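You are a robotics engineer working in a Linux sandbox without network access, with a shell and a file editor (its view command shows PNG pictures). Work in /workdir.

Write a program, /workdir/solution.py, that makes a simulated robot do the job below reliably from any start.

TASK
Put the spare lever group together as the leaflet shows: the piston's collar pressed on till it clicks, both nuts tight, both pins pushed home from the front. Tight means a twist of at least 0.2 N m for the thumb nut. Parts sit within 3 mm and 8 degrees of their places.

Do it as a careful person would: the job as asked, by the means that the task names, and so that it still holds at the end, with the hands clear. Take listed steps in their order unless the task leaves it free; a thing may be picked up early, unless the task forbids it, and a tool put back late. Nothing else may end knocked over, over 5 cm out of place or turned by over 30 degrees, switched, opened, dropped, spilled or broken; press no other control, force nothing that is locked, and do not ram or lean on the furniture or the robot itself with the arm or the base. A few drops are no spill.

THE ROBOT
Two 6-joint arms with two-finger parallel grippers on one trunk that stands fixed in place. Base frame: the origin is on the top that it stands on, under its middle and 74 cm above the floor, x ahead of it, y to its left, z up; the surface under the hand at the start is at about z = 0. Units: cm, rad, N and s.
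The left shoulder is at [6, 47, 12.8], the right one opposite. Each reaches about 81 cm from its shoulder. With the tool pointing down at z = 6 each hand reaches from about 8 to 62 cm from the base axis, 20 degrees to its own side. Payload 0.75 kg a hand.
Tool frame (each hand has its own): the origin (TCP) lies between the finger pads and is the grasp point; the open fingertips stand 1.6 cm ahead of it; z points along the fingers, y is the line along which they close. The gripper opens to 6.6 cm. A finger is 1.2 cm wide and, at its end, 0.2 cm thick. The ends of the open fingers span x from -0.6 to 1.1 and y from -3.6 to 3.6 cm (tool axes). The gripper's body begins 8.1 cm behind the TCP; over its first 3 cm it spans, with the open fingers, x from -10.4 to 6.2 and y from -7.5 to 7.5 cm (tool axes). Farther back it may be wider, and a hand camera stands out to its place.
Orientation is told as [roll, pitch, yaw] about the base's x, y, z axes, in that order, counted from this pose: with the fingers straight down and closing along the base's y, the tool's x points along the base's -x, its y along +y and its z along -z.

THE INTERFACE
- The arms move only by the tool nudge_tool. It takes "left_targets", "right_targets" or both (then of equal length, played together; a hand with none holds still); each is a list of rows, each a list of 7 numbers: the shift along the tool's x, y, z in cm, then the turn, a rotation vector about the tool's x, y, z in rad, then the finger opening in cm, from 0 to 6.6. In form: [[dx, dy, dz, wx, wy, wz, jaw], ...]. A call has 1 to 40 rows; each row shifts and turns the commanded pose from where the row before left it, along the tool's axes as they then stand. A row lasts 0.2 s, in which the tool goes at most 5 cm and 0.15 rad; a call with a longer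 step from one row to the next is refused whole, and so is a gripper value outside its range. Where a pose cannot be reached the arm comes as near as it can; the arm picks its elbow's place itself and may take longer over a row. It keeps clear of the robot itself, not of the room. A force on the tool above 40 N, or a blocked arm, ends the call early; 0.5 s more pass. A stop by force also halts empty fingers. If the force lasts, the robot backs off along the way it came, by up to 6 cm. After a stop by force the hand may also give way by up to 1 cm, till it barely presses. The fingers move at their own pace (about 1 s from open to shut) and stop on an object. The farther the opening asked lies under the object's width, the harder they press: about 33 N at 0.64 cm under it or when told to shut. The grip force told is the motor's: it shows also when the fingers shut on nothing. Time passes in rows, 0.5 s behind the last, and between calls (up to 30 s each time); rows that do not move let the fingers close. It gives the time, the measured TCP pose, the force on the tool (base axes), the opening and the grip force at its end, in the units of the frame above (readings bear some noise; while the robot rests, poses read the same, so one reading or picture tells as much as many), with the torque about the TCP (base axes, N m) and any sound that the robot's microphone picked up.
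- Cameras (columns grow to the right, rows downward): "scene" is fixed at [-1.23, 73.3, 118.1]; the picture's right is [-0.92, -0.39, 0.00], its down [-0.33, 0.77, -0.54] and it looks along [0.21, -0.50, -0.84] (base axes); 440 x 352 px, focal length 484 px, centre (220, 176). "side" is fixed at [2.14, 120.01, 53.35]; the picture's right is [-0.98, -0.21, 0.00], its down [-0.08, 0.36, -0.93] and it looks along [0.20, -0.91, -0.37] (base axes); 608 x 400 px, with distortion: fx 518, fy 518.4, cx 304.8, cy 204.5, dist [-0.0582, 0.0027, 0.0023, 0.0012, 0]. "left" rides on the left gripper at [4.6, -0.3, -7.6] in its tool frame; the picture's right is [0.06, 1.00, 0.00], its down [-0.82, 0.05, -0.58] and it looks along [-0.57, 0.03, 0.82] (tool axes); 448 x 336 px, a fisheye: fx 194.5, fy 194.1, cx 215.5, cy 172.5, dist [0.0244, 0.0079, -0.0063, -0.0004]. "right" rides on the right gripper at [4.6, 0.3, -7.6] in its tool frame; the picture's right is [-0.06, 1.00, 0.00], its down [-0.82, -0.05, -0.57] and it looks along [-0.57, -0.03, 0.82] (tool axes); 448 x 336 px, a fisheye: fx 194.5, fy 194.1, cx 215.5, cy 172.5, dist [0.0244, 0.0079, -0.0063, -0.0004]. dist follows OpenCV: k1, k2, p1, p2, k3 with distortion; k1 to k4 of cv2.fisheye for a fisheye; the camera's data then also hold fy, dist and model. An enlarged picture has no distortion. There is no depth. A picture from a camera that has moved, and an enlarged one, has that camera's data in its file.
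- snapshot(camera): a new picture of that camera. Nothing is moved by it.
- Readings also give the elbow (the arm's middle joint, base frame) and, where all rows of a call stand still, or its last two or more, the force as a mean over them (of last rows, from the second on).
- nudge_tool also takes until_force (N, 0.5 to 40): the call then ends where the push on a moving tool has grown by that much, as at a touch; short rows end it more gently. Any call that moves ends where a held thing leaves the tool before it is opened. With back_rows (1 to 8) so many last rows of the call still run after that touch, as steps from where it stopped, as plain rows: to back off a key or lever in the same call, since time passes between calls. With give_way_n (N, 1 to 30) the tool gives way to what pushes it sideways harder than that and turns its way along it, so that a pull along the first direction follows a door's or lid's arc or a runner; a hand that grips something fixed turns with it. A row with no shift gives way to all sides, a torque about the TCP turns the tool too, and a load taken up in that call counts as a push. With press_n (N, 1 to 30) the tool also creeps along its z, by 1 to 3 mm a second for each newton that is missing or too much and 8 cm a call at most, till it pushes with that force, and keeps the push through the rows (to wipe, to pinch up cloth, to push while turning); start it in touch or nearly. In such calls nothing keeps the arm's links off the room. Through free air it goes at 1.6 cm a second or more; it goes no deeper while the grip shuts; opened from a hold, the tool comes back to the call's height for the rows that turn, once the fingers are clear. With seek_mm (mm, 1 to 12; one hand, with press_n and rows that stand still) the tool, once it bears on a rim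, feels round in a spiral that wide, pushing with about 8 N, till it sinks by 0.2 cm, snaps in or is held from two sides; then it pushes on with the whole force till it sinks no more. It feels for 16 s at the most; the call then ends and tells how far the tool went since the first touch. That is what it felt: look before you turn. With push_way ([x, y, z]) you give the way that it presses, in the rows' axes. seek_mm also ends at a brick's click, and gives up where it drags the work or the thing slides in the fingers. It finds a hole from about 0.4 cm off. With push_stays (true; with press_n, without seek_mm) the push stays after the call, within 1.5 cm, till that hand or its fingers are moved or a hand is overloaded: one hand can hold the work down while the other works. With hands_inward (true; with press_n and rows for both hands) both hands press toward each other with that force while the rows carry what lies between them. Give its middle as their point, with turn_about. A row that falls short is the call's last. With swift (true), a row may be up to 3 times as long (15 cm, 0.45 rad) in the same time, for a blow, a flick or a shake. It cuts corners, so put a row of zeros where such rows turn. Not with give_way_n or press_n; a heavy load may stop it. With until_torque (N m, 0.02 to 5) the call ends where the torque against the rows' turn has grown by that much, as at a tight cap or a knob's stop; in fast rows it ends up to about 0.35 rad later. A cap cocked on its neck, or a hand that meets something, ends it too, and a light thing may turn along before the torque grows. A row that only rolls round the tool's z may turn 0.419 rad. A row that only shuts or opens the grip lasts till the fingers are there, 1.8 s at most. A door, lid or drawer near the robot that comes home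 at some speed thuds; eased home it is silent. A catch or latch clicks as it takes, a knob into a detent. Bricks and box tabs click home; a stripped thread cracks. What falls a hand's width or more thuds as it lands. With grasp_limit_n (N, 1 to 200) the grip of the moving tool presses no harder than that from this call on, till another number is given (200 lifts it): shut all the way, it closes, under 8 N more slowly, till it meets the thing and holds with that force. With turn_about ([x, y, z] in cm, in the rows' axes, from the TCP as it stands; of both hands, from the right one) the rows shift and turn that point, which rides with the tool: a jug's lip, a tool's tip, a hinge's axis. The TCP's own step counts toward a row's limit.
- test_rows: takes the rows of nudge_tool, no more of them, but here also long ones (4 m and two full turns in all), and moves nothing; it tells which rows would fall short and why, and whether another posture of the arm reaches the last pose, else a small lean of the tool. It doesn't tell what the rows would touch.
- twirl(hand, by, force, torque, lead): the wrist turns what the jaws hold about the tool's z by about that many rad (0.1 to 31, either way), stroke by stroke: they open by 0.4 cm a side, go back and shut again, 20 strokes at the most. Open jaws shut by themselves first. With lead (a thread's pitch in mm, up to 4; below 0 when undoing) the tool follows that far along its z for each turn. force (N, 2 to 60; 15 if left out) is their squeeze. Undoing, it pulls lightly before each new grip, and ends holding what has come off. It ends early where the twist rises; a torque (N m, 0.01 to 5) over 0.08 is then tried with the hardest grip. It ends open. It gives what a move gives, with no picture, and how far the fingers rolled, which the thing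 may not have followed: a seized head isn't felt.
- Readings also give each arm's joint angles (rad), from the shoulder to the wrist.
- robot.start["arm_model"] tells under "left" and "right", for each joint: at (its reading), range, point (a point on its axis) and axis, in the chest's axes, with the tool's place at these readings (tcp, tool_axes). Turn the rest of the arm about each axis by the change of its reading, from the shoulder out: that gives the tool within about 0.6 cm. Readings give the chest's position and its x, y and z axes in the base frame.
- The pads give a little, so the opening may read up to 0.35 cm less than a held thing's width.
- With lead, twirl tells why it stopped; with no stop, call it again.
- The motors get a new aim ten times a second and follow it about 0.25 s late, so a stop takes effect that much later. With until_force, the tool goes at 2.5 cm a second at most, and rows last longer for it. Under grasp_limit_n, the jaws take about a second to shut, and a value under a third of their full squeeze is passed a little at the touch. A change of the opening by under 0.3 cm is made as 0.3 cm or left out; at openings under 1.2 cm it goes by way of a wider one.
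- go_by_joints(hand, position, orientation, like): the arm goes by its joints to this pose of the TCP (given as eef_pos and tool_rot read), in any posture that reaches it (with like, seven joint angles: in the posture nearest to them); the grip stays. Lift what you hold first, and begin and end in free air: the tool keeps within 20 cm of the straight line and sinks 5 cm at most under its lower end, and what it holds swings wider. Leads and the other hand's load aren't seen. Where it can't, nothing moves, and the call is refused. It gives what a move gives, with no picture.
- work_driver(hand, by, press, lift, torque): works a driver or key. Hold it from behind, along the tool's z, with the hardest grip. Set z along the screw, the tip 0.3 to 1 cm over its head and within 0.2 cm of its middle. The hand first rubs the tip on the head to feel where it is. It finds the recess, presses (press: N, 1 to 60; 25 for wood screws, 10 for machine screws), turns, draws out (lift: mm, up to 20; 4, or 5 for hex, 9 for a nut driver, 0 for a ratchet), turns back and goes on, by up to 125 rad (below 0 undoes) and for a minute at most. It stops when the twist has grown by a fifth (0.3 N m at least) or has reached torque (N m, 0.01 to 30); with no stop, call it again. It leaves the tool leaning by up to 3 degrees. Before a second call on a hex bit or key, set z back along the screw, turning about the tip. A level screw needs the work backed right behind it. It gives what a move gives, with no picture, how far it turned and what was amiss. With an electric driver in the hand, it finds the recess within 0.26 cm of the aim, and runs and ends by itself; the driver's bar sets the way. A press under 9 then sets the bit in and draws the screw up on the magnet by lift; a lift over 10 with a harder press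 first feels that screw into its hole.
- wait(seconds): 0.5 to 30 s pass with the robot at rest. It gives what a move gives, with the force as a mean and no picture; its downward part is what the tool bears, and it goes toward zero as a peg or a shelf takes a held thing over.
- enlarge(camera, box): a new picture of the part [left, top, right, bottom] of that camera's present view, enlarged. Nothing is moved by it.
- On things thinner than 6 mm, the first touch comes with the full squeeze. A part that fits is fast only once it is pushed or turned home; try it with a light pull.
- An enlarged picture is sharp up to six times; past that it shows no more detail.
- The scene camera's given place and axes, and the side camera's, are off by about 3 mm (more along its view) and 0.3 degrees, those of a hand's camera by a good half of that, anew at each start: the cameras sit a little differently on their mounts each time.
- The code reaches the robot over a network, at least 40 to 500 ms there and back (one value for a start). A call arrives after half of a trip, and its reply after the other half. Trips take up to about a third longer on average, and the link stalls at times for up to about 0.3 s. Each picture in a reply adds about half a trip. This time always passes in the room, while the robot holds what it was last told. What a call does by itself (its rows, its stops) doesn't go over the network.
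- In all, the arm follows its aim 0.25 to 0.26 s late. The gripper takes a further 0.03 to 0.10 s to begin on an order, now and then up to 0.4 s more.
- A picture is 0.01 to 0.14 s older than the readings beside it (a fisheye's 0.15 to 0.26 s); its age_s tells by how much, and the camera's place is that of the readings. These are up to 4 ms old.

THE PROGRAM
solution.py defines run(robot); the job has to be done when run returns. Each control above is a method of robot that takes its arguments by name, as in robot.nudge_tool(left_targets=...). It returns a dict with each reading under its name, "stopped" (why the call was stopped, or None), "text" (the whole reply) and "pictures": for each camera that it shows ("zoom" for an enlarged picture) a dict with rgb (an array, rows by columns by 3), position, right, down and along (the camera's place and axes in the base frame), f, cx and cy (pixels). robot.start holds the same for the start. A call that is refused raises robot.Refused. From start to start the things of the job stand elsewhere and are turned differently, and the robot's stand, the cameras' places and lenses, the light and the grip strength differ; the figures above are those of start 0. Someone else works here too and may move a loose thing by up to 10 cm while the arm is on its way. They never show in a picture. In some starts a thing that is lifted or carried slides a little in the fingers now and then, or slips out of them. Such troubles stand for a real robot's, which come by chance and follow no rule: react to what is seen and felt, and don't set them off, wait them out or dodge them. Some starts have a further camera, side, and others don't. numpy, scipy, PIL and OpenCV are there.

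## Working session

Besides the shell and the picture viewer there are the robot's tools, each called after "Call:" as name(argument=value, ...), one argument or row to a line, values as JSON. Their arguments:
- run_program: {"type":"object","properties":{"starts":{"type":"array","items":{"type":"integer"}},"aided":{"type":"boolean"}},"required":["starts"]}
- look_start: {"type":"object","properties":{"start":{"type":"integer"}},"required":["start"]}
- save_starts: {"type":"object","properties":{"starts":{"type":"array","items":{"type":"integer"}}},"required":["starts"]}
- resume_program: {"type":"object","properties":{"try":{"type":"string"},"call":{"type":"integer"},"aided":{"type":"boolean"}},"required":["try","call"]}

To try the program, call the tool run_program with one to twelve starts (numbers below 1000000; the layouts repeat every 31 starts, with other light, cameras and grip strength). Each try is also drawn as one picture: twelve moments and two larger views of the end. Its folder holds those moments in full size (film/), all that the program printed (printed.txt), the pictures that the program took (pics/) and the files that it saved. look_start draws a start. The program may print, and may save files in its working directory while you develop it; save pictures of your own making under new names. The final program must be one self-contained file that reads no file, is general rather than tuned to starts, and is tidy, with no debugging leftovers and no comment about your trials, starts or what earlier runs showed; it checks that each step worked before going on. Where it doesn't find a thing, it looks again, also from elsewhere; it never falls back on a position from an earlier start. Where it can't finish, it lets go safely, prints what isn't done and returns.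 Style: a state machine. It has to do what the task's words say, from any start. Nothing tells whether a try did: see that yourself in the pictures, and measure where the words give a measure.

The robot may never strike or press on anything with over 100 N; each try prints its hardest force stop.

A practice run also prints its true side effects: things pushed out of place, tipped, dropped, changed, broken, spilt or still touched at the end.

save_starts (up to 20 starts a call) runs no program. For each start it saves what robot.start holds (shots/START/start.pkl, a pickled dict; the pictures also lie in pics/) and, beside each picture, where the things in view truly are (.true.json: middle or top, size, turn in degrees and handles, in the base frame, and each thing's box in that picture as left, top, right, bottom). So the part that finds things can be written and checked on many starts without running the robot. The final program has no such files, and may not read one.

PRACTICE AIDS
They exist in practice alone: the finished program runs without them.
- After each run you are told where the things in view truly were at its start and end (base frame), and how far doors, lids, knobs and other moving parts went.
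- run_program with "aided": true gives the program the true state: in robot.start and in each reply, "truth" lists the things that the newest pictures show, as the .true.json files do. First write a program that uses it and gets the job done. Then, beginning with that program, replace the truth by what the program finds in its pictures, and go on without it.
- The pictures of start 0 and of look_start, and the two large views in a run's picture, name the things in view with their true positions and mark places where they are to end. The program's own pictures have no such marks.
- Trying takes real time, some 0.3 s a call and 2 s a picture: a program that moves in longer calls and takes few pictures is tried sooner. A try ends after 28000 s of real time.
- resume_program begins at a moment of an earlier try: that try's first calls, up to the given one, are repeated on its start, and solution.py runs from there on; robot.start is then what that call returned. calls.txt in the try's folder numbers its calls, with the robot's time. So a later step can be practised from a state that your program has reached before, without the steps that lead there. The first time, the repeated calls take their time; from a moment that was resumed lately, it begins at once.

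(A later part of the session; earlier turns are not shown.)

```bash
cd /workdir; cat src/j_hands.py
```

```text
# ---------------------------------------------------------------- taking, carrying and setting down

SOFT_GRIP_N = 4.0
LOAD_SAG = (0, 0.3, 0.25, 0, 0.15, 0)
HEAD_TOP = np.array([(x, y, z) for x, z in ((-5.6, 15.8), (3.5, 9.1), (-3.5, 9.1)) for y in (-1, 1)] + [
    (0, y, z) for y in (-5.8, 5.8) for z in (9.1, 11.5)])
LEADS = {PIN: (0, 0, 2.5), LEVER: (POST_X / 2, 0, -0.8)}  # the point of a part that goes in first


def slip(pose, slide, swing):
    """The covariance of a held part's pose if it slides between the fingers, and swings about the line between them."""
    lever = lever_to(pose[:3, 3], PINCH - 0.3 * UP)
    return lever @ np.diag([slide, slide / 6, slide, swing / 4, swing, swing / 4]) ** 2 @ lever.T


class Hands(Finder):
    """The cell with the skills that all parts need."""

    def rooms(self, thing):
        return {arm: self.room(arm, [thing], alone=True) for arm in self.arms}

    def look(self, arm, things, points=None, least=0.36):
        """Measure things in one picture from the hand; gives a fit or None for each."""
        if points is None:
            points = np.vstack([carry(t.world(), HEAD_TOP) if t.kind is HEAD else t.points() for t in things])
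        picture = self.picture(arm.camera, points, 190 if things[0].kind is NUT else 90)
        return [self.measure(picture, arm.camera, thing, least) for thing in things]

    def sight(self, arm, thing):
        """Measure a thing that is about to be handled; if it is not near where it was, it is lost."""
        for across, least in ((0.1, 0.36), (1.0, 0.5)):
            self.belief.loosen(thing, spread(across, 0, 0, 0.1 * across * bool(thing.kind.symmetry)))
            if self.look(arm, [thing], least=least)[0]:
                return
        thing.lose()
        raise Trouble(f"the {thing.kind.name} is not where it was")

    def look_at_load(self, arm, guides=(), points=None):
        """See how the part lies in the fingers now; the first of the `guides` has to be seen too."""
        self.belief.loosen(arm.held, slip(arm.held.pose, 0.06, 0.015))
        fits = self.look(arm, [arm.held, *guides], points)
        if fits[0] is None and not self.find_load(arm):
            raise Trouble(f"the {arm.held.kind.name} is not seen in the hand")
        if guides and fits[1] is None:
            self.sight(arm, guides[0])

    def find_load(self, arm):
        """Look for a held part that has slid or swung far in the fingers."""
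        thing, camera = arm.held, arm.camera
        poses = [shift(*PINCH) @ frame(rot_y(a)) @ shift(*-PINCH) @ thing.pose for a in np.arange(-4, 5) * 0.17]
        picture = self.picture(camera, carry(arm.world(), np.vstack([carry(pose, thing.kind.points) for pose in poses])))
        axes, blockers = in_axes(camera.pose[:3, :3].T), self.blockers(camera, thing)
        fits = [locate(picture, thing.body(), inv(camera.pose) @ pose, axes @ slip(pose, 0.35, 0.07) @ axes.T, blockers, tries=2)
                for pose in poses]
        best = max((fit for fit in fits if fit and fit.count >= 20), key=lambda fit: fit.score, default=None)
        if best is None or best.score < 0.42:
            return False
        pose = camera.pose @ best.pose
        thing.put(pose, slip(pose, 0.2, 0.05), arm)
        return self.look(arm, [thing])[0] is not None

    def approach(self, arm, goal):
        """Travel to a posture just above the parts, with the other arm out of the way."""
        self.park(self.other(arm))
        self.travel(arm, goal, self.check_table)

    def take(self, thing, move):
        """Come down on a part, looking at it twice, grip it and lift it into free air."""
        arm, grip, kind, berth = move.arm, move.grip, thing.kind, thing.berth
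        room = self.room(arm, [thing], alone=True)

        def tool():
            return thing.world() @ move.take.turn @ grip.pose

        def back():
            return way_off(kind, thing.world(), grip, berth)

        self.set_jaw(arm, wide_for(grip))
        self.approach(arm, (way_out(arm, tool(), back(), arm.jaw, room, rise=4.0) or move.take.way)[-1])
        if thing.holder:
            self.sight(arm, thing.holder)
        self.sight(arm, thing)
        if kind is PISTON and not berth:
            self.sight_tongue(arm.camera, thing)
        self.settle(arm, shift(*back()) @ tool(), tolerance=0.3, slack=0.5, tries=2, speed=1.2)
        self.sight(arm, thing)
        self.settle(arm, shift(*back()) @ tool(), way=-unit(back()), tolerance=0.12, slack=0.4)
        arm.lane = unit(back())
        if self.ease(arm, tool(), 0.9) > 0.35:
            raise Trouble(f"the fingers met something beside the {kind.name}")
        self.settle(arm, tool(), tolerance=0.16, slack=0.17, tries=2)
        out = back()
        self.play(arm, arm.rows_to_rest())
        self.set_jaw(arm, 0.0, grasp_limit_n=SOFT_GRIP_N if kind is SEAL else 200)
        if not -0.6 < arm.width - grip.width < 0.3:
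            raise Trouble(f"the grip on the {kind.name} is {arm.width:.2f} cm wide")
        pose, thing.taken_from = inv(arm.world()) @ thing.world() @ move.take.turn, thing.whereabouts()
        pose[1, 3] = inv(grip.pose)[1, 3]
        thing.put(pose, slip(pose, 0.1, 0.03) + spread(0.04, 0.04, 0.012, 0.015), arm)
        arm.held, arm.grip_width = thing, max(arm.width, grip.width)
        arm.doubt_aim(LOAD_SAG)
        if kind is PIN and berth:
            self.draw_out(arm, berth)
            out = arm.lane = UP
        way = way_out(arm, arm.world(), out, arm.width, room, self.load_of(arm))
        if way is None:
            raise Trouble(f"no way to lift the {kind.name}")
        self.drive(arm, way[1:], 0.8)
        self.look_at_load(arm)

    def draw_out(self, arm, berth):
        """Pull the held pin from its hole till the tip is seen to be clear, since a light holder may follow it."""
        pin, way = arm.held, berth.way()
        for _ in range(4):
            left = berth.back + 0.3 - (pin.world() - berth.world())[:3, 3] @ way
            if left < 0.3:
                return
            self.ease(arm, shift(*way * left - UP * 0.04) @ arm.world(), 0.7)
            self.belief.loosen(berth.holder.holder or berth.holder, spread(0.5, 0, 0, 0.03))
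            self.look_at_load(arm, [berth.holder], np.vstack([pin.points(), carry(berth.world(), CUBE * 2.5)]))
        raise Trouble("the pin does not come out")

    def bring(self, arm, place, guides=()):
        """Carry the held part to the start of its way in, and through each gate; gives the turn that it has there."""
        thing, kind = arm.held, arm.held.kind
        stand = stand_to_leave(arm, kind, place, Grip(inv(thing.pose), arm.width, 0), self.room(arm, alone=True), 30.0, 0.6)
        if stand is None:
            raise Trouble(f"the {kind.name} cannot be brought to its place in this grip")

        def tool(distance):
            return place.world(distance) @ stand.turn @ inv(thing.pose)

        def lead():
            return carry(thing.pose, LEADS.get(kind, (0, 0, 0)))

        def passes(gate):
            self.look_at_load(arm, guides)
            self.settle(arm, tool(gate + 0.35), lead(), -place.way())
            if self.ease(arm, tool(max(gate - 0.65, place.drop)), 1.2, lead()) < 0.3:
                return True
            self.step(arm, tool(gate + 0.5), lead(), place.way(), 0.1, 0.4, True)
            self.belief.loosen(thing, slip(thing.pose, 0.1, 0.04))
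            self.doubt_place(place)
            return False

        self.approach(arm, stand.way[-1])
        self.doubt_place(place)
        self.look_at_load(arm, guides)
        self.settle(arm, tool(place.back), lead(), -place.way(), tolerance=0.25, slack=0.3, tries=2, speed=1.0)
        arm.lane = place.way()
        for gate in place.gates:
            if self.miss(arm, tool(gate + 0.5), lead(), -place.way())[1] > 0.6:
                self.ease(arm, tool(gate + 0.5), 1.0, lead())
            if not any(passes(gate) for _ in range(5)):
                raise Trouble(f"the {kind.name} does not go in")
        if self.miss(arm, tool(place.drop), lead(), -place.way())[1] > 0.12:
            self.ease(arm, tool(place.drop), 0.8, lead())
        return stand.turn

    def doubt_place(self, place):
        """What a place stands on may have slid a little."""
        base = place.holder
        while base and base.holder:
            base = base.holder
        if base:
            self.belief.loosen(base, spread(0.1, 0, 0, 0.008))

    def let_go(self, arm, place, turn):
        """Open the fingers a little, and draw the hand back into free air."""
        thing = arm.held
        self.play(arm, arm.rows_to_rest())
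        self.set_jaw(arm, arm.grip_width + 0.8, rows=3, grasp_limit_n=200)
        arm.held = None
        arm.doubt_aim(LOAD_SAG)
        if place.holder:
            thing.put(place.pose @ turn, spread(0.05, 0.05, 0.005, 0.02), place.holder, place)
        else:
            thing.put(place.pose @ turn, spread(0.3, 0.02, 0.003, 0.05))
        self.withdraw(arm, [thing])

    def withdraw(self, arm, near):
        """Back off the way the hand came till it is past the things that it is `near`, then go up into free air."""
        load, axis, room = self.load_of(arm), arm.lane, self.room(arm, near)
        ends = (carry(arm.world(), np.vstack([load, PINCH])) @ axis).min()
        past = max([0.5] + [(t.points() @ axis).max() - ends + 0.6 for t in near])
        past = past if axis[2] > 0.9 else min(past, 3.3)
        for distance in (past, 0.6 * past, 0.3 * past, 0.3):
            way = way_out(arm, arm.world(), axis * distance, arm.width, room, load, rise=2.0)
            if way:
                arm.lane = UP
                return self.drive(arm, way[1:], 1.0)
        raise Trouble(f"no way out for the {arm.name} hand")

    def retreat(self, arm):
        """Get the hand into free air from wherever it was stopped."""
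        free = clearance(arm, arm.q, arm.width, self.room(arm), self.load_of(arm)) > FREE_AIR - 0.5
        if free and lowest(arm, arm.q, NO_LOAD) > 8 and (arm.held or arm.jaw > 0):
            return
        if not arm.held and arm.jaw < JAW_MAX:
            self.set_jaw(arm, arm.width + 0.8, rows=3, grasp_limit_n=200)
        hand = carry(arm.world(), np.vstack([self.load_of(arm), finger_points(arm.width)]))
        near = [t for t in self.things if (t.found or t.haunts) and t is not arm.held
                and Room(t.solids(), table=False).distance(hand).min() < 0.6]
        try:
            self.withdraw(arm, near)
        except Trouble:
            self.play(arm, [[*map(float, arm.world()[2, :3]), 0.0, 0.0, 0.0]] * 6)
            arm.forget_aim()
            arm.lane = UP

    def check_load(self, arm, place):
        """If the fingers have shut, the part is lost: where it came from, in the `place` that it was for, or below them."""
        thing = arm.held
        if thing and self.attempt(arm, [STILL] * 3) == "" and arm.width < arm.grip_width - (1.5 if thing.kind is SEAL else 0.5):
            arm.held, M = None, thing.world()
            rest = LYING.get(thing.kind, np.eye(4))
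            below = flat(M[0, 3], M[1, 3], 0, yaw_of(M @ inv(rest))) @ rest
            thing.put(below, spread(1.0, 0.05, 0.03, 0.1))
            thing.lose([thing.taken_from, (place.pose, place.holder, place if place.holder else None), (below, None, None)])
```

```bash
cd /workdir; cat src/i_cell.py src/i_find.py
```

```text
# ---------------------------------------------------------------- the robot and its table

STILL = [0.0] * 6


class Trouble(Exception):
    """A step did not go as meant."""


class Cell:
    """The robot with what is known of the things before it: moving, looking and gripping."""

    def __init__(self, robot):
        self.robot, self.belief = robot, Belief()
        self.arms = [Arm(name, robot.start, self.belief) for name in ("left", "right")]
        self.fixed_cameras = [Camera(self.belief, name, data) for name, data in robot.start["pictures"].items()
                              if name not in ("left", "right")]
        self.things, self.clutter, self.snapped = [], Unsurveyed, False

    def add(self, kind):
        self.things.append(Thing(self.belief, kind))
        return self.things[-1]

    def other(self, arm):
        return self.arms[arm is self.arms[0]]

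    def stands(self):
        """The parts of the robot that stay where they are."""
        solids = [column(4.7, 0, 6), column(3.3, 6, 24)]
        for arm in self.arms:
            base = shift(*arm.shoulder[:2])
            solids += [column(10.5, 0, 0.9, at=base), column(6.5, 0, 8, at=base), column(5, 8, 18, at=base)]
        return solids

    def solids(self, without=()):
        return [s for t in self.things if not (t.lost or t in without) for s in t.solids()]

    def room(self, arm, without=(), alone=False):
        """All that the arm has to keep clear of; `alone` takes the other arm to be out of the way."""
        others = [] if alone else self.other(arm).solids()
        return Room(self.stands() + self.solids([*without, arm.held]) + others, self.clutter)

    # moving

    def note(self, reply):
        for arm in self.arms:
            arm.read(reply)
        heard = " ".join(line for line in reply["text"].splitlines() if line.startswith("heard"))
        self.snapped |= "snap" in heard or "click" in heard
        return reply

    def attempt(self, arm, rows, **options):
        """Play rows, with the jaw as it is where they do not set it; tells why the robot stopped, if it did."""
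        for first in range(0, len(rows), 40):
            targets, meant = [(row + [arm.jaw])[:7] for row in rows[first:first + 40]], arm.world()
            for row in targets:
                meant = meant @ frame(rot(row[3:6]), row[:3])
            stopped = self.note(self.robot.nudge_tool(**{arm.name + "_targets": targets}, **options))["stopped"]
            if stopped:
                arm.forget_aim()
                return stopped
            if norm(gap(arm.world(), meant)[:3]) > 8.0:
                arm.lose_aim()
                return "fell short"
        return ""

    def play(self, arm, rows, **options):
        stopped = self.attempt(arm, rows, **options)
        if stopped:
            raise Trouble(f"the {arm.name} arm {stopped}")

    def drive(self, arm, postures, speed, free=True):
        """Move through postures at `speed` cm a row; unless the way is `free`, a shortfall is taken as a touch."""
        before = arm.q
        self.play(arm, arm.rows_through(postures, speed) + [STILL])
        far, short = np.abs(arm.q - before).max(), gap(arm.world(), arm.pose_at(postures[-1]))
        if norm(short[:3]) > 3.0 or norm(short[3:]) > 0.15:
            arm.lose_aim()
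            raise Trouble(f"the {arm.name} arm did not get there")
        if free or norm(short[:3]) < 0.35:
            arm.book(far, free)
        self.belief.loosen(arm, np.eye(6) * 1e-6 * min(1.0, far / 0.5 + 0.01))

    def load_of(self, arm):
        return carry(arm.held.pose, arm.held.kind.points) if arm.held else NO_LOAD

    def route(self, arm, goal):
        return route(arm, goal, max(arm.width, arm.jaw), self.room(arm), self.load_of(arm))

    def travel(self, arm, goal, on_top=None):
        """Go to a posture in free air; `on_top` is called before the way down."""
        legs = self.route(arm, goal)
        if legs is None:
            raise Trouble(f"no free way for the {arm.name} arm")
        for postures, speed, then in zip(legs, (3.2, 2.5), (on_top, None)):
            postures = [b for a, b in zip([arm.q, *postures], postures) if np.abs(b - a).max() > 0.01]
            if postures:
                self.drive(arm, postures, speed)
            if then:
                then(arm)

    def miss(self, arm, goal, point, way):
        """How far `point` (in the tool's frame) is off its goal across and along `way`, and the turn that is left."""
        here = arm.world()
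        off = carry(goal, point) - carry(here, point)
        return norm(off - way * (off @ way)), float(off @ way), norm(gap(here, goal)[3:])

    def step(self, arm, goal, point, way, along, speed, free):
        q = arm.reach(goal, 1.0)
        if q is None:
            raise Trouble(f"out of the {arm.name} arm's reach")
        if np.abs(q - arm.q).max() < 0.05:
            q = arm.step_toward(goal, point, way, along)
        self.drive(arm, [q], speed, free)

    def settle(self, arm, goal, point=PINCH, way=-UP, tolerance=0.08, slack=0.2, tries=5, speed=0.6):
        """Correct the tool's pose till `point` is within `tolerance` of its goal, and within `slack` along `way`."""
        for _ in range(tries):
            across, along, turn = self.miss(arm, goal, point, way)
            if across < tolerance and abs(along) < slack and turn < 0.012 + 0.05 * tolerance:
                break
            self.step(arm, goal, point, way, 0.6 * slack, speed, True)

    def ease(self, arm, goal, step, point=PINCH):
        """Go straight to a pose in corrected steps, unless something holds the tool back; tells how far is left."""
        first, last = arm.world() @ shift(*point), goal @ shift(*point)
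        line = last[:3, 3] - first[:3, 3]
        way, count = unit(line), max(1, int(math.ceil(norm(line) / step - 0.2)))
        for done in range(1, count + 3):
            pose = blend(first, last, min(1.0, done / count)) @ shift(*-np.array(point))
            self.step(arm, pose, point, way, 0.07, 0.35, False)
            short = self.miss(arm, pose, point, way)[1]
            if short > 0.45 or done >= count and short < 0.12:
                break
        return self.miss(arm, goal, point, way)[1]

    def shove(self, arm, way, distance):
        """Move the arm's aim straight on, whatever holds the tool; tells how far the tool went, or None if it was stopped."""
        before, aim = carry(arm.world(), PINCH), arm.pose_at(arm.aim + arm.offsets)
        goal = arm_angles(arm.shoulder, shift(*way * distance) @ aim) - arm.offsets
        rows = rows_between([arm.pose_at(q) for q in np.linspace(arm.aim, goal, int(abs(distance) / 0.2) + 2)])
        arm.aim = goal
        stopped = self.attempt(arm, rows + [STILL] * 3)
        return None if stopped else float((carry(arm.world(), PINCH) - before) @ way)

    def set_jaw(self, arm, width, rows=1, **options):
        arm.jaw = float(np.clip(width, 0, JAW_MAX))
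        self.play(arm, [STILL] * rows, **options)

    # looking

    def picture(self, camera, points=None, least=90):
        """A new picture; enlarged round these points, if there are any."""
        if points is None:
            picture = Picture(self.robot.snapshot(camera=camera.name)["pictures"][camera.name])
        else:
            lens = camera.lens
            uv = lens.project(carry(inv(camera.world()), points))
            low, high = uv.min(0) - 8, uv.max(0) + 8
            grow = np.maximum(least - (high - low), 0) / 2
            limits = ((lens.centre - (130, 170), lens.centre + (130, 110)) if lens.lens == "fisheye"
                      else ((0, 0), (lens.width, lens.height)))
            low = np.clip(low - grow, np.maximum(limits[0], 0), np.subtract(limits[1], least))
            high = np.clip(high + grow, low + least, limits[1])
            reply = self.robot.enlarge(camera=camera.name, box=[int(v) for v in (*low, *high)])
            picture = Picture(reply["pictures"]["zoom"])
        if camera.holder:
            camera.holder.read_pose(picture.pose @ inv(camera.told))
        return picture

    def view(self, camera, points=None):
        picture = self.picture(camera, points, 60)
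        arms = [s for arm in self.arms if arm is not camera.holder for s in arm.solids()]
        return View(picture, camera, self.stands() + arms)

    def blockers(self, camera, thing):
        """What may hide a part of this thing from the camera, in the camera's axes."""
        back = inv(camera.world())
        found = []
        if camera.holder:
            found.append((inv(camera.pose), finger_body(camera.holder.width)))
        aim = carry(back, thing.middle())
        for other in self.things:
            spot = carry(back, other.middle())
            apart = math.acos(np.clip(unit(aim) @ unit(spot), -1, 1))
            sizes = sum(math.asin(min(1.0, t.kind.radius / norm(p))) for t, p in ((thing, aim), (other, spot)))
            if other is not thing and not other.lost and apart < sizes + 0.05:
                found.append((back @ other.world(), other.body()))
        return found

    def measure(self, picture, camera, thing, least=0.36, starts=()):
        """Fit a thing to the picture near where it is believed to be, and learn from that; None if it isn't there."""
        expected, blockers = self.belief.expect(camera, thing, thing.kind.radius), self.blockers(camera, thing)
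        fits = ([refine(picture, thing.body(), start, *expected[:2], blockers) for start in starts]
                or [locate(picture, thing.body(), *expected[:2], blockers)])
        fit = max(filter(None, fits), key=lambda f: f.score, default=None)
        if fit is None or fit.count < 20 or fit.score < least:
            return None
        off = gap(expected[0], fit.pose)
        if off @ np.linalg.solve(expected[1], off) > 40:
            return None
        self.belief.learn(expected, fit)
        return fit

    def measure_fingers(self, arm):
        """Learn how the camera sits on the hand from where it sees the fingertips."""
        tips = carry(arm.world(), [(x, y * (arm.width / 2 + 1.5), z) for x, z in ((-1.5, 0), (1.5, 1.6)) for y in (1, -1)])
        picture = self.picture(arm.camera, tips)
        expected = self.belief.expect(arm.camera, arm.fingers, 4.0)
        fit = locate(picture, finger_body(arm.width), *expected[:2])
        if fit and fit.score > 0.55:
            self.belief.learn(expected, fit)


# ---------------------------------------------------------------- finding the parts

STATIONS = [(0, 20), (5, 38), (30, 44), (48, 46), (75, 28), (40, 26)]  # degrees inward and cm from the shoulder
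STATION_HEIGHT = 30.0
ALIKE = (LINER, PISTON, SEAL, SPACER, COLLAR)
BOARD_AREA = grid((-10.5, 10.6, 0.4), (-12, 12.1, 0.4), (BOARD_TOP, 1)).reshape(-1, 3)
LYING = {PIN: shift(z=0.69) @ ALONG_X, LEVER: shift(z=0.8) @ frame(rot_y(-0.02))}


def station(arm, inward, radius):
    """A posture for looking down on the table."""
    R = rot_z(-math.copysign(math.radians(inward), arm.shoulder[1]))
    return arm_angles(arm.shoulder, frame(R @ DOWNWARD, np.r_[(arm.shoulder + R[:, 0] * radius)[:2], STATION_HEIGHT]))


class Finder(Cell):
    """The cell with the skill of finding things."""

    def park(self, arm):
        q = station(arm, *STATIONS[0])
        if np.abs(arm.q - q).max() > 0.1:
            self.travel(arm, q)

    def rate(self, view, kind, pose, taken):
        """How well a part of this kind near this pose explains the view, and its pose in the camera's axes."""
        back = inv(view.pose())
        upright = pose[2, 2] > 0.99
        turn = {0: 0.01, 1: 0.08, 2: 0.8 if kind is PISTON else 0.1}[kind.symmetry] if upright else 0.15
        axes = in_axes(back[:3, :3])
        cov = axes @ spread(0.6, 0.5 if view.camera.holder else 0.1, 0.03, turn) @ axes.T
        fit = locate(view.picture, kind.body, back @ pose, cov)
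        if fit is None or fit.count < 20:
            return 0.0, None
        return fit.score * view.overlap(kind, view.pose() @ fit.pose, taken), fit.pose

    def spot(self, view, thing, holder=None):
        """Look for a thing in a view, on the table or on the board, and check it in an enlarged picture."""
        kind, camera = thing.kind, view.camera
        known = self.solids([holder])
        taken = view.covered(known, 0)
        spots = carry(holder.world(), BOARD_AREA) if holder else WORK_AREA
        poses = view.likely_poses(kind, LYING.get(kind, np.eye(4)), spots, taken, 8 if kind.radius > 10 else 5)
        rated = sorted(((*self.rate(view, kind, pose, taken), pose) for pose in poses), key=lambda r: -r[0])
        for rating, seen, pose in rated[:3]:
            if rating < 0.3:
                break
            rough = view.pose() @ seen
            close = self.view(camera, carry(rough, kind.points))
            taken = close.covered(known, 0)
            rating, seen = self.rate(close, kind, rough, taken)
            rivals = [k for k in ALIKE if k is not kind and kind in ALIKE]
            in_view = close.sample(close.open, carry(rough, kind.points)).mean()
            if rating > 0.42 and in_view > 0.7 and all(self.rate(close, k, rough, taken)[0] < rating for k in rivals):
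                if self.adopt(close, thing, seen, pose[2, 3], holder):
                    return True
        return False

    def adopt(self, view, thing, seen, height, holder):
        """Take a pose in the camera's axes, set level at its height, as the place of a thing."""
        M, rest = view.pose() @ seen, LYING.get(thing.kind, np.eye(4))
        pose = flat(M[0, 3], M[1, 3], height - rest[2, 3], yaw_of(M @ inv(rest))) @ rest
        cov = spread(5.0, 0.02, 0.003, 0.3 if thing.kind.symmetry or thing.kind is PIN else 0.01)
        thing.put(inv(holder.world()) @ pose if holder else pose, cov, holder)
        thing.found = bool(self.measure(view.picture, view.camera, thing, 0.45, [seen]))
        return thing.found

    def search_with(self, camera):
        """Look for all that is lost in one new view; gives the view."""
        view = self.view(camera)
        board = next(t for t in self.things if t.kind is BOARD)
        for thing in self.missing():
            if thing.kind is NUT and not board.found or self.seen_at_haunt(camera, thing) or self.spot(view, thing):
                continue
            if thing.kind is NUT and self.in_sight(camera, board):
                self.spot(self.view(camera, board.points()), thing, board)
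        return view

    def seen_at_haunt(self, camera, thing):
        """Look for a lost thing near the places where it is most likely to be."""
        for pose, holder, berth in thing.haunts:
            thing.put(pose, spread(1.0, 0.3 if holder else 0.05, 0.08 if holder else 0.03, 0.1), holder, berth)
            around = (thing.points()[::5, None] + 1.5 * CUBE).reshape(-1, 3)
            if not thing.lost and self.in_sight(camera, thing):
                if self.measure(self.picture(camera, around, 60), camera, thing, 0.6):
                    return True
            thing.found = False
        return False

    def sight_tongue(self, camera, piston):
        """Find how the piston is turned, from the flat end of its rod."""
        picture = self.picture(camera, carry(piston.world(), CUBE * 1.4 + (0, 0, 11.6)), 60)
        seen = inv(camera.world()) @ piston.world()
        self.belief.loosen(piston, spread(0, 0, 0, 1.0))
        starts = [seen @ flat(0, 0, 0, a) for a in np.radians(np.arange(-75, 91, 15))]
        if not self.measure(picture, camera, piston, 0.36, starts):
            piston.put(piston.pose, spread(0.15, 0.03, 0.004, 0.1), piston.holder, piston.berth)

    def in_sight(self, camera, thing):
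        uv = camera.lens.project(carry(inv(camera.world()), thing.middle()))
        if camera.holder:
            return abs(uv[0] - camera.lens.centre[0]) < 110 and 20 < uv[1] < camera.lens.centre[1] - 30
        return bool(camera.lens.shows(uv, 10))

    def glance_round(self, camera, most=4):
        """Measure some things that the camera has in sight, the large ones first."""
        near = [t for t in self.things if not t.lost and not t.holder and self.in_sight(camera, t)]
        for thing in near[:most]:
            if self.measure(self.picture(camera, thing.points(), 60), camera, thing, 0.5) and thing.kind is PISTON:
                self.sight_tongue(camera, thing)

    def check_table(self, arm):
        """Make sure from above that the things near the hand still stand where they did."""
        view = self.view(arm.camera)
        for thing in self.things:
            near = not (thing.lost or thing.holder) and norm((thing.middle() - arm.world()[:3, 3])[:2]) < 25
            if near and view.lacks(thing):
                thing.lose()
        if self.missing():
            raise Trouble("not in its place: " + ", ".join(t.kind.name for t in self.missing()))

    def missing(self):
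        return [t for t in self.things if not t.found]

    def search(self, whole=False):
        """Look for what is lost from more and more places; for the `whole` round, gives all views."""
        views = []
        for camera in [arm.camera for arm in self.arms if not whole] + self.fixed_cameras:
            if whole or self.missing():
                views.append(self.search_with(camera))
        for arm, (index, where) in itertools.product(self.arms, enumerate(STATIONS)):
            if not (whole or self.missing()):
                break
            self.park(self.other(arm))
            if self.route(arm, station(arm, *where)) is not None:
                self.travel(arm, station(arm, *where))
                self.glance_round(arm.camera)
                views += [self.search_with(camera) for camera in [arm.camera] + self.fixed_cameras[:1] * (index % 2 == 0)]
        return views

    def survey(self):
        """Find the parts, learn how the arms and cameras stand, and map what else is on the table."""
        for arm in self.arms:
            self.park(arm)
            for width in (1.2, 3.0, JAW_MAX):
                self.set_jaw(arm, width, rows=4)
                self.measure_fingers(arm)
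        views = self.search(whole=True)
        self.clutter = Clutter(views, self.stands() + self.solids())
```

```bash
cd /workdir; cat src/f_arms.py src/g_plan.py
```

```text
# ---------------------------------------------------------------- the arms

UPPER_ARM, ELBOW_SET, FOREARM, HAND = 30.585, 0.1961, 30.0, 19.97
JOINT_LOW = np.array([-2.9, -1.6, ELBOW_SET + 0.62, -2.9, 0.3, -2.9])
JOINT_HIGH = np.array([2.9, 1.14, 2.9, 2.9, 2.12, 2.9])
JOINT_SLACK = np.array([0.1, 0.06, 0.18, 0.1, 0.06, 0.1])  # what is left beyond the limits that plans keep to
ELBOW_OUTWARD, WRIST_FROM_WAIST = 11.0, 10.0


def arm_frames(shoulder, q):
    """The tool's pose for these joint angles, with a point on each joint's axis and that axis."""
    waist = rot_z(q[0])
    forearm = waist @ rot_y(q[1] + q[2])
    elbow = shoulder + waist @ rot_y(q[1] + ELBOW_SET)[:, 2] * UPPER_ARM
    wrist = elbow + forearm[:, 2] * FOREARM
    rolled = forearm @ rot_z(q[3])
    R = rolled @ rot_y(q[4]) @ rot_z(q[5])
    return (frame(R, wrist + R[:, 2] * HAND), [shoulder, shoulder, elbow, wrist, wrist, wrist],
            [UP, waist[:, 1], waist[:, 1], forearm[:, 2], rolled[:, 1], R[:, 2]])


def arm_angles(shoulder, pose):
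    """The joint angles for a pose, with the elbow up and the wrist bent forward; out of reach, the arm is straight."""
    x, y, z = pose[:3, 3] - pose[:3, 2] * HAND - shoulder
    c = (x * x + y * y + z * z - UPPER_ARM ** 2 - FOREARM ** 2) / (2 * UPPER_ARM * FOREARM)
    bend = math.acos(min(1.0, max(-1.0, c)))
    waist = math.atan2(y, x)
    rise = math.atan2(math.hypot(x, y), z) - math.atan2(FOREARM * math.sin(bend), UPPER_ARM + FOREARM * math.cos(bend))
    N = (rot_z(waist) @ rot_y(rise + bend)).T @ pose[:3, :3]
    return np.array([waist, rise - ELBOW_SET, bend + ELBOW_SET, math.atan2(N[1, 2], N[0, 2]),
                     math.acos(min(1.0, max(-1.0, N[2, 2]))), math.atan2(N[2, 1], -N[2, 0])])


class Arm:
    """An arm whose joints stand off their readings by `offsets`, and trail their `aim` by the friction `band`."""

    USUAL_BAND = np.radians([0.14, 0.9, 0.43, 0.13, 0.25, 0.16])
    USUAL_SAG = np.radians([0.2, 0.4, 0.4, 0.2, 0.3, 0.2])

    def __init__(self, name, start, belief):
        self.name, self.belief = name, belief
        self.shoulder = np.round(start["chest position"], 1) + start["arm_model"][name]["point"][1]
        self.offsets, self.slot = np.zeros(6), belief.enrol(self)
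        belief.restart(self, np.diag([0.02, 0.015, 0.02, 0.045, 0.035, 0.035]) ** 2)
        self.jaw, self.held, self.grip_width, self.lane = JAW_MAX, None, 0.0, UP
        self.read(start)
        self.band, self.drag_cov = self.USUAL_BAND.copy(), np.zeros((12, 12))
        self.drag_cov[6:, 6:] = np.outer(self.band, self.band) * (np.eye(6) + 1) * 0.2 ** 2
        self.forget_aim()
        self.camera = Camera(belief, name, start["pictures"][name], self)
        self.fingers = Node(belief, np.eye(4), spread(0.03, 0.03, 0.004, 0.004), self)

    def read(self, reply):
        roll, pitch, yaw = reply[self.name + "_tool_rot"]
        self.read_pose(frame(rot_z(yaw) @ rot_y(pitch) @ rot_x(roll) @ DOWNWARD, reply[self.name + "_eef_pos"]))
        self.width = reply[self.name + "_width"]
        self.force = np.array(reply.get(self.name + "_mean force", reply[self.name + "_wrist_force"]))
        self.moment = np.array(reply[self.name + "_moment"])

    def read_pose(self, pose):
        self.reading = arm_angles(self.shoulder, pose)

    @property
    def q(self):
        return self.reading + self.offsets

    def pose_at(self, q):
        return arm_frames(self.shoulder, q)[0]

    def world(self):
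        return self.pose_at(self.q)

    def slopes(self, point):
        slopes = np.zeros((6, len(self.belief.cov)))
        _, points, axes = arm_frames(self.shoulder, self.q)
        slopes[:, self.slot] = np.vstack([np.cross(axes, point - np.array(points)).T, np.transpose(axes)])
        return slopes

    def correct(self, step):
        self.offsets = self.offsets + step

    def excess(self, q):
        """The share of the slack that a posture uses up: at a joint, with the wrist over the waist or the elbow far out."""
        reading = q - self.offsets
        wrist = UPPER_ARM * math.sin(q[1] + ELBOW_SET) + FOREARM * math.sin(q[1] + q[2])
        outward = UPPER_ARM * math.sin(q[1]) * math.sin(q[0]) * np.sign(self.shoulder[1])
        return max((np.maximum(JOINT_LOW - reading, reading - JOINT_HIGH) / JOINT_SLACK).max(),
                   (WRIST_FROM_WAIST - wrist) / 3, outward - ELBOW_OUTWARD)

    def reach(self, pose, slack=0.0):
        """The joint angles for a true pose, or None if they would use more than this share of the slack."""
        q = arm_angles(self.shoulder, pose)
        return q if self.excess(q) <= slack else None

    def outline_at(self, q, width):
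        """Points on the fingers, on the rest of the hand and along the arm's middle line, in the base frame."""
        pose, points, _ = arm_frames(self.shoulder, q)
        links = np.vstack([np.linspace(points[1], points[2], 7)[4:], np.linspace(points[2], points[3], 9)])
        return carry(pose, finger_points(width)), carry(pose, PALM_SKIN), links

    def solids(self):
        pose, points, _ = arm_frames(self.shoulder, self.q)
        solids = posed(pose, PALM + [block(-2.9, 2.5, -6.1, 6.1, -7.7, 1.6)])
        for a, b in ((points[1], points[2]), (points[2], points[3])):
            solids.append(column(5.0, -4.0, norm(b - a) + 3.0, at=frame(turn_onto(UP, unit(b - a)), a)))
        return solids

    def jacobian(self, point):
        return self.slopes(point)[:, self.slot]

    def forget_aim(self):
        """After a move that the robot ended itself, the aim is only known to lie within the band."""
        self.aim, self.way = self.reading.copy(), np.zeros(6)
        self.drag_cov[:6] = self.drag_cov[:, :6] = 0
        self.drag_cov[:6, :6] = np.diag(self.band ** 2)

    def lose_aim(self):
        """After a move that fell short, the aim may be anywhere near."""
        self.forget_aim()
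        self.doubt_aim([3.0] * 6)

    def doubt_aim(self, degrees):
        self.drag_cov[:6, :6] += np.diag(np.radians(degrees) ** 2)

    def rows_through(self, postures, speed):
        """Rows along straight lines in joint space, with the aim of each joint that moves led by its friction."""
        here = self.reading
        aims = [self.pose_at(self.aim)]
        for q in postures:
            change = q - self.offsets - here
            self.way = np.sign(change) * (np.abs(change) > 3e-4)
            lead = self.way * self.band
            for count in itertools.count(max(1, int(np.abs(change).max() / 0.14))):
                t = np.arange(1, count + 1) / count
                t = t if count < 4 or len(postures) > 4 else t - 0.1 * np.sin(2 * math.pi * t)
                leg = [self.pose_at(here + change * s + lead) for s in t]
                steps = [gap(a, b) for a, b in zip([self.pose_at(here + lead)] + leg, leg)]
                if all(norm(s[:3]) < speed and norm(s[3:]) < 0.135 for s in steps):
                    break
            aims, here = aims + leg, here + change
            self.aim = here + lead
        return rows_between(aims)

    def rows_to_rest(self):
        """A row that takes the friction's lead out of the aim, so that the joints do not creep on."""
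        led, self.aim = self.aim, self.reading.copy()
        return rows_between([self.pose_at(led), self.pose_at(self.aim)])

    def scatter(self):
        """The covariance by which the joints' aim differs from call to call."""
        back = np.linalg.inv(self.jacobian(self.world()[:3, 3]))
        return back @ spread(0.06, 0.06, 0.002, 0.002) @ back.T

    def book(self, far, free):
        """Learn from where the joints came to rest: each one that was driven trails its aim by its band."""
        scatter = self.scatter()
        self.drag_cov[:6, :6] += scatter * (0.08 if free else 0.4) + far * np.diag(self.USUAL_SAG ** 2)
        self.drag_cov[6:, 6:] += far * np.diag(0.12 * self.USUAL_BAND) ** 2
        driven = self.way != 0
        if driven.any():
            H = np.c_[np.eye(6), -np.diag(self.way)][driven]
            gain = self.drag_cov @ H.T @ np.linalg.inv(H @ self.drag_cov @ H.T + scatter[driven][:, driven])
            step = gain @ (self.reading - self.aim + self.way * self.band)[driven]
            self.drag_cov -= gain @ H @ self.drag_cov
            self.aim = self.aim + step[:6]
            self.band = np.clip(self.band + step[6:] * free, 0.4 * self.USUAL_BAND, 1.9 * self.USUAL_BAND)

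    def step_toward(self, goal, point, way, along):
        """The posture that brings `point` surest onto its goal; friction holds the joints that are not driven.

        `along` is the error along `way` that is as bad as half a millimetre across it.
        """
        here = self.world()
        spot = carry(here, point)
        weights = np.zeros((6, 6))
        weights[:3, :3] = (EYE - np.outer(way, way)) / 0.05 + np.outer(way, way) / along
        weights[3:, 3:] = EYE / 0.009
        slopes = weights @ self.jacobian(spot)
        wanted = weights @ np.r_[carry(goal, point) - spot, gap(here, goal)[3:]]
        scatter = self.scatter()
        shaken = np.clip(1 - 0.6 * self.band / np.sqrt(np.diag(scatter)), 0, 1)
        options = []
        for used in itertools.product((False, True), repeat=6):
            used, change = np.array(used), np.zeros(6)
            change[used] = np.linalg.lstsq(slopes[:, used], wanted, rcond=None)[0]
            H = slopes @ (np.c_[np.eye(6), -np.diag(np.sign(change))] * used[:, None])
            S = slopes * np.where(used, 1, shaken)
            doubt = np.trace(H @ self.drag_cov @ H.T + S @ scatter @ S.T)
            options.append((norm(slopes @ change - wanted) ** 2 + doubt, change))
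        return self.q + min(options, key=lambda o: o[0])[1]


def rows_between(poses):
    """The rows that take the tool from the first pose through the others."""
    steps = []
    for a, b in zip(poses, poses[1:]):
        count = int(max(norm(gap(a, b)[:3]) / 4.8, norm(gap(a, b)[3:]) / 0.148)) + 1
        steps += [inv(blend(a, b, i / count)) @ blend(a, b, (i + 1) / count) for i in range(count)]
    return [[*map(float, s[:3, 3]), *map(float, rotvec(s[:3, :3]))] for s in steps]
# ---------------------------------------------------------------- grips

class Grip:
    """The tool's pose in a part's frame, the part's width there, and how much this grip is to be avoided."""

    def __init__(self, pose, width, cost):
        self.pose, self.width, self.cost = pose, width, cost


def pinch(point, width, lean, azimuth=0.0, depth=0.0, cost=0.0, at=np.eye(4), ends=PINCH):
    """A grip from above, leaning about the line along which the fingers close; their ends go `depth` past `point`."""
    R = rot_z(azimuth) @ DOWNWARD @ rot_y(math.radians(lean))
    return Grip(at @ frame(R, point + R @ (depth * UP - ends)), width, cost)


ON_ROLL_AXIS = PINCH * (0, 0, 1)


def grips_for(kind):
    def upright(z, width, leans=(0, 8, -8, 16, -16, 24, -24, 32, -32, -40), x=0.0, y=0.0, cost=0.0, depth=0.0, **more):
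        return [pinch((x, y, z + (0 if depth else 0.45 * abs(math.sin(math.radians(lean))))), width, lean, depth=depth,
                      cost=cost + (lean / 30) ** 2, **more) for lean in leans]

    if kind is LINER:
        return upright(6.25, 6.0, depth=1.1)
    if kind is PISTON:
        return upright(11.45, 0.8) + [g for a in range(12) for g in upright(9.6, 1.6, azimuth=a * math.pi / 12, cost=0.6)]
    if kind in (SEAL, SPACER):
        return upright(0.25, 2 * kind.high[0])
    if kind is COLLAR:
        return upright(0.7, 2.7)
    if kind is NUT:
        return upright(0.6, 2.6, ends=ON_ROLL_AXIS)
    if kind is COVER:
        return [g for y in np.arange(-3.5, 3.6, 0.5) for g in upright(
            0.25, 5.8, range(-45, 36, 5), y=y, azimuth=math.pi / 2, cost=(y / 2) ** 2)]
    if kind is LEVER:
        return [g for a in (0, math.pi) for g in upright(-0.3, 1.68, x=1.7, azimuth=a)]
    return [pinch((0, 0, 0.95), 1.38, sign * lean, depth=0.35, cost=((lean - 50) / 40) ** 2, at=frame(rot_x(math.pi)))
            for lean in (75, 65, 55, 45, 30, 15) for sign in (1, -1)]


def turns_of(kind, count=24):
    """The turns about its z that leave a part as it is."""
    return [flat(0, 0, 0, a) for a in np.linspace(0, 2 * math.pi, kind.symmetry or count, endpoint=False)]


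# ---------------------------------------------------------------- postures and ways

FINGER_ROOM = np.tile(np.minimum(0.25 * (PINCH[2] - FINGER_SKIN[:, 2]), 1.2) + 0.1, 2)
LINK_RADIUS, FREE_AIR, TRAVEL_HEIGHTS = 4.5, 1.8, (17.5, 20.5, 24.0, 28.5)
NO_LOAD = np.zeros((0, 3))
BETWEEN_FINGERS = PINCH - np.outer(np.arange(0, 8, 1.5), UP)


def posture_cost(q):
    """Low for postures far from the joints' limits, above all from a straight elbow, with the forearm little rolled."""
    near = np.minimum(q - JOINT_LOW, JOINT_HIGH - q) / (0.3, 0.2, 0.38, 0.3, 0.3, 0.4)
    return float(np.maximum(1 - near, 0) ** 2 @ (1, 1, 2.2, 1, 1, 1) + 0.03 * q[5] ** 2 + 0.2 * q[3] ** 2)


def link_clearance(arm, links, room):
    away = np.linalg.norm(links[:, :2] - arm.shoulder[:2], axis=1) > 18
    return room.distance(links[away], 10.0).min() - LINK_RADIUS if away.any() else 5.0


def elbow_room(arm, q, width, room, own=None):
    """The least share of the room that each part of the hand would like; `own` is the thing between the fingers."""
    fingers, palm, links = arm.outline_at(q, width)
    shares = [(room.distance(fingers, 2.0) / FINGER_ROOM).min(), room.distance(palm, 3.0).min() / 2.5,
              link_clearance(arm, links, room) / 2.5]
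    return min(shares + ([own.distance(palm, 1.5).min() / 1.0] if own else []))


def clearance(arm, q, width, room, load):
    fingers, palm, links = arm.outline_at(q, width)
    points = np.vstack([fingers[::3], palm, carry(arm.pose_at(q), np.vstack([load, BETWEEN_FINGERS]))])
    return min(room.distance(points).min(), link_clearance(arm, links, room) + 1.0)


def leaned_into_reach(arm, tool, pivot):
    """The posture for a pose, with the hand leaning about `pivot`, toward the shoulder or away from it, if it has to."""
    axis = unit(np.cross(pivot - arm.shoulder, UP)) * np.sign(norm((pivot - arm.shoulder)[:2]) - 32)
    for lean in np.radians(np.arange(0, 39, 1.5)):
        q = arm.reach(shift(*pivot) @ frame(rot(axis * lean)) @ shift(*-pivot) @ tool)
        if q is not None:
            return q
    return None


def way_out(arm, tool, back, width, room, load=NO_LOAD, rise=0.0):
    """Postures from a pose out into free air: straight by `back`, then up by `rise` at least. None if there is no way."""
    way = [arm.reach(shift(*back * t) @ tool, 0.8) for t in np.linspace(0, 1, int(norm(back) / 1.5) + 2)]
    if any(q is None for q in way):
        return None
    tool = shift(*back) @ tool
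    hanging = carry(tool, np.vstack([load, PINCH]))
    pivot = np.r_[carry(tool, PINCH)[:2], hanging[:, 2].min()]
    for height in np.arange(1.5, 26, 1.5):
        q = leaned_into_reach(arm, shift(z=height) @ tool, pivot + UP * height)
        if q is None or elbow_room(arm, q, width, room) < 0.15:
            return None
        way.append(q)
        if height >= rise and clearance(arm, q, width, room, load) >= FREE_AIR:
            return way
    return None


class Stand:
    """How an arm stands to hold a part at some pose: the part's turn, the way out from there, and the cost."""

    def __init__(self, turn, way, cost):
        self.turn, self.way, self.cost = turn, way, cost


def best_stand(arm, pose, kind, grip, back, width, room, loaded, limit=9.0, slack=0.0):
    """The best way to hold a part of this kind at `pose` with this grip, or None."""
    options = []
    for turn in turns_of(kind):
        q, drawn_back = (arm.reach(shift(*back * t) @ pose @ turn @ grip.pose, slack) for t in (0, 1))
        if q is not None and drawn_back is not None:
            options.append((max(posture_cost(q), posture_cost(drawn_back)), q, turn))
    own = Room(posed(pose, kind.solids), table=False)
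    load = carry(inv(grip.pose), kind.points) if loaded else NO_LOAD
    rated = []
    for cost, q, turn in sorted(options, key=lambda o: o[0]):
        if cost < min([limit] + [r[0] + 0.3 for r in rated]):
            share = elbow_room(arm, q, width, room, own)
            if share > 0.25:
                rated.append((cost + 4 * max(0.0, 1 - share) ** 2, turn))
    for cost, turn in sorted(rated, key=lambda r: r[0])[:4]:
        way = cost < limit and way_out(arm, pose @ turn @ grip.pose, back, width, room, load)
        if way and any(way_up(arm, way[-1], width, room, load, height, 1.8) for height in TRAVEL_HEIGHTS[1:3]):
            return Stand(turn, way, cost)
    return None


def lowest(arm, q, load):
    return carry(arm.pose_at(q), np.vstack([load, PINCH]))[:, 2].min()


def lifted(arm, q, load, height):
    """The posture with the hand straight above, leaning if it has to, and all that hangs above `height`."""
    tool, rise = arm.pose_at(q), height - lowest(arm, q, load)
    above = leaned_into_reach(arm, shift(z=rise) @ tool, carry(tool, PINCH) + UP * rise) if rise > 0 else q
    return swung_up(arm, q, load, height) if above is None or np.abs(above - q).max() > 1.0 else above


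def swung_up(arm, q, load, height):
    """The posture with the arm swung up about the shoulder till all that hangs is above `height`."""
    q = q.copy()
    while lowest(arm, q, load) < height and q[1] > JOINT_LOW[1] + 0.3:
        q[1] -= 0.03
        q[4] = min(q[4] + 0.03, max(q[4], JOINT_HIGH[4] - 0.05))
        if q[1] + q[2] > 2.2:
            q[2] -= 0.03
            q[4] = min(q[4] + 0.03, JOINT_HIGH[4] - 0.05)
    return q


def free_way(arm, postures, width, room, load, margin):
    """Whether straight lines in joint space through these postures keep clear by `margin`, or less near the ends."""
    ends = [(arm.pose_at(q)[:3, 3], clearance(arm, q, width, room, load) - 0.4) for q in (postures[0], postures[-1])]
    slack = max(0.3, arm.excess(postures[0]), arm.excess(postures[-1]))
    for a, b in zip(postures, postures[1:]):
        count = int(np.abs((b - a) * (55, 55, 40, 20, 20, 12)).max() / 2.0) + 1
        for t in np.arange(1, count + 1) / count:
            q = a + (b - a) * t
            wanted = min([margin] + [spare + 0.2 * norm(arm.pose_at(q)[:3, 3] - end) for end, spare in ends])
            if arm.excess(q) > slack + 0.01 or clearance(arm, q, width, room, load) < wanted:
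                return False
    return True


def way_up(arm, q, width, room, load, height, margin):
    """Postures from `q` in free air up to a height, by a step aside if something overhangs. None if there is no way."""
    def climbs():
        yield [lifted(arm, q, load, height)]
        yield [swung_up(arm, q, load, height)]
        for distance, angle in itertools.product((3, 6, 10), np.arange(8) * math.pi / 4):
            aside = arm.reach(shift(*rot_z(angle)[:, 0] * distance + UP * 1.5) @ arm.pose_at(q))
            if aside is not None:
                yield [aside, lifted(arm, aside, load, height)]

    for stops in climbs():
        if (arm.excess(stops[-1]) <= max(0.3, arm.excess(q)) and clearance(arm, stops[-1], width, room, load) > margin
                and free_way(arm, [q, *stops], width, room, load, margin)):
            return stops
    return None


def route(arm, goal, width, room, load):
    """The postures up and over the top of what stands on the table, and those down to `goal`; None if there is no way."""
    start = arm.q
    if norm(arm.pose_at(start)[:3, 3] - arm.pose_at(goal)[:3, 3]) < 7 and free_way(arm, [start, goal], width, room, load, 3.0):
        return [], [goal]
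    for margin, height in itertools.product((3.0, 1.5), TRAVEL_HEIGHTS):
        up = way_up(arm, start, width, room, load, height, margin)
        down = up and way_up(arm, goal, width, room, load, height, margin)
        for pull in (0, 0.3, 0.6) if down else ():
            drawn = [np.clip(swung_up(arm, q + (0, -pull, pull, 0, 0, 0), load, height), JOINT_LOW, JOINT_HIGH)
                     for q in (up[-1], down[-1]) if pull]
            if free_way(arm, [up[-1], *drawn, down[-1]], width, room, load, margin):
                return [*up, *drawn, down[-1]], [*down[:-1], goal]
    return None
```

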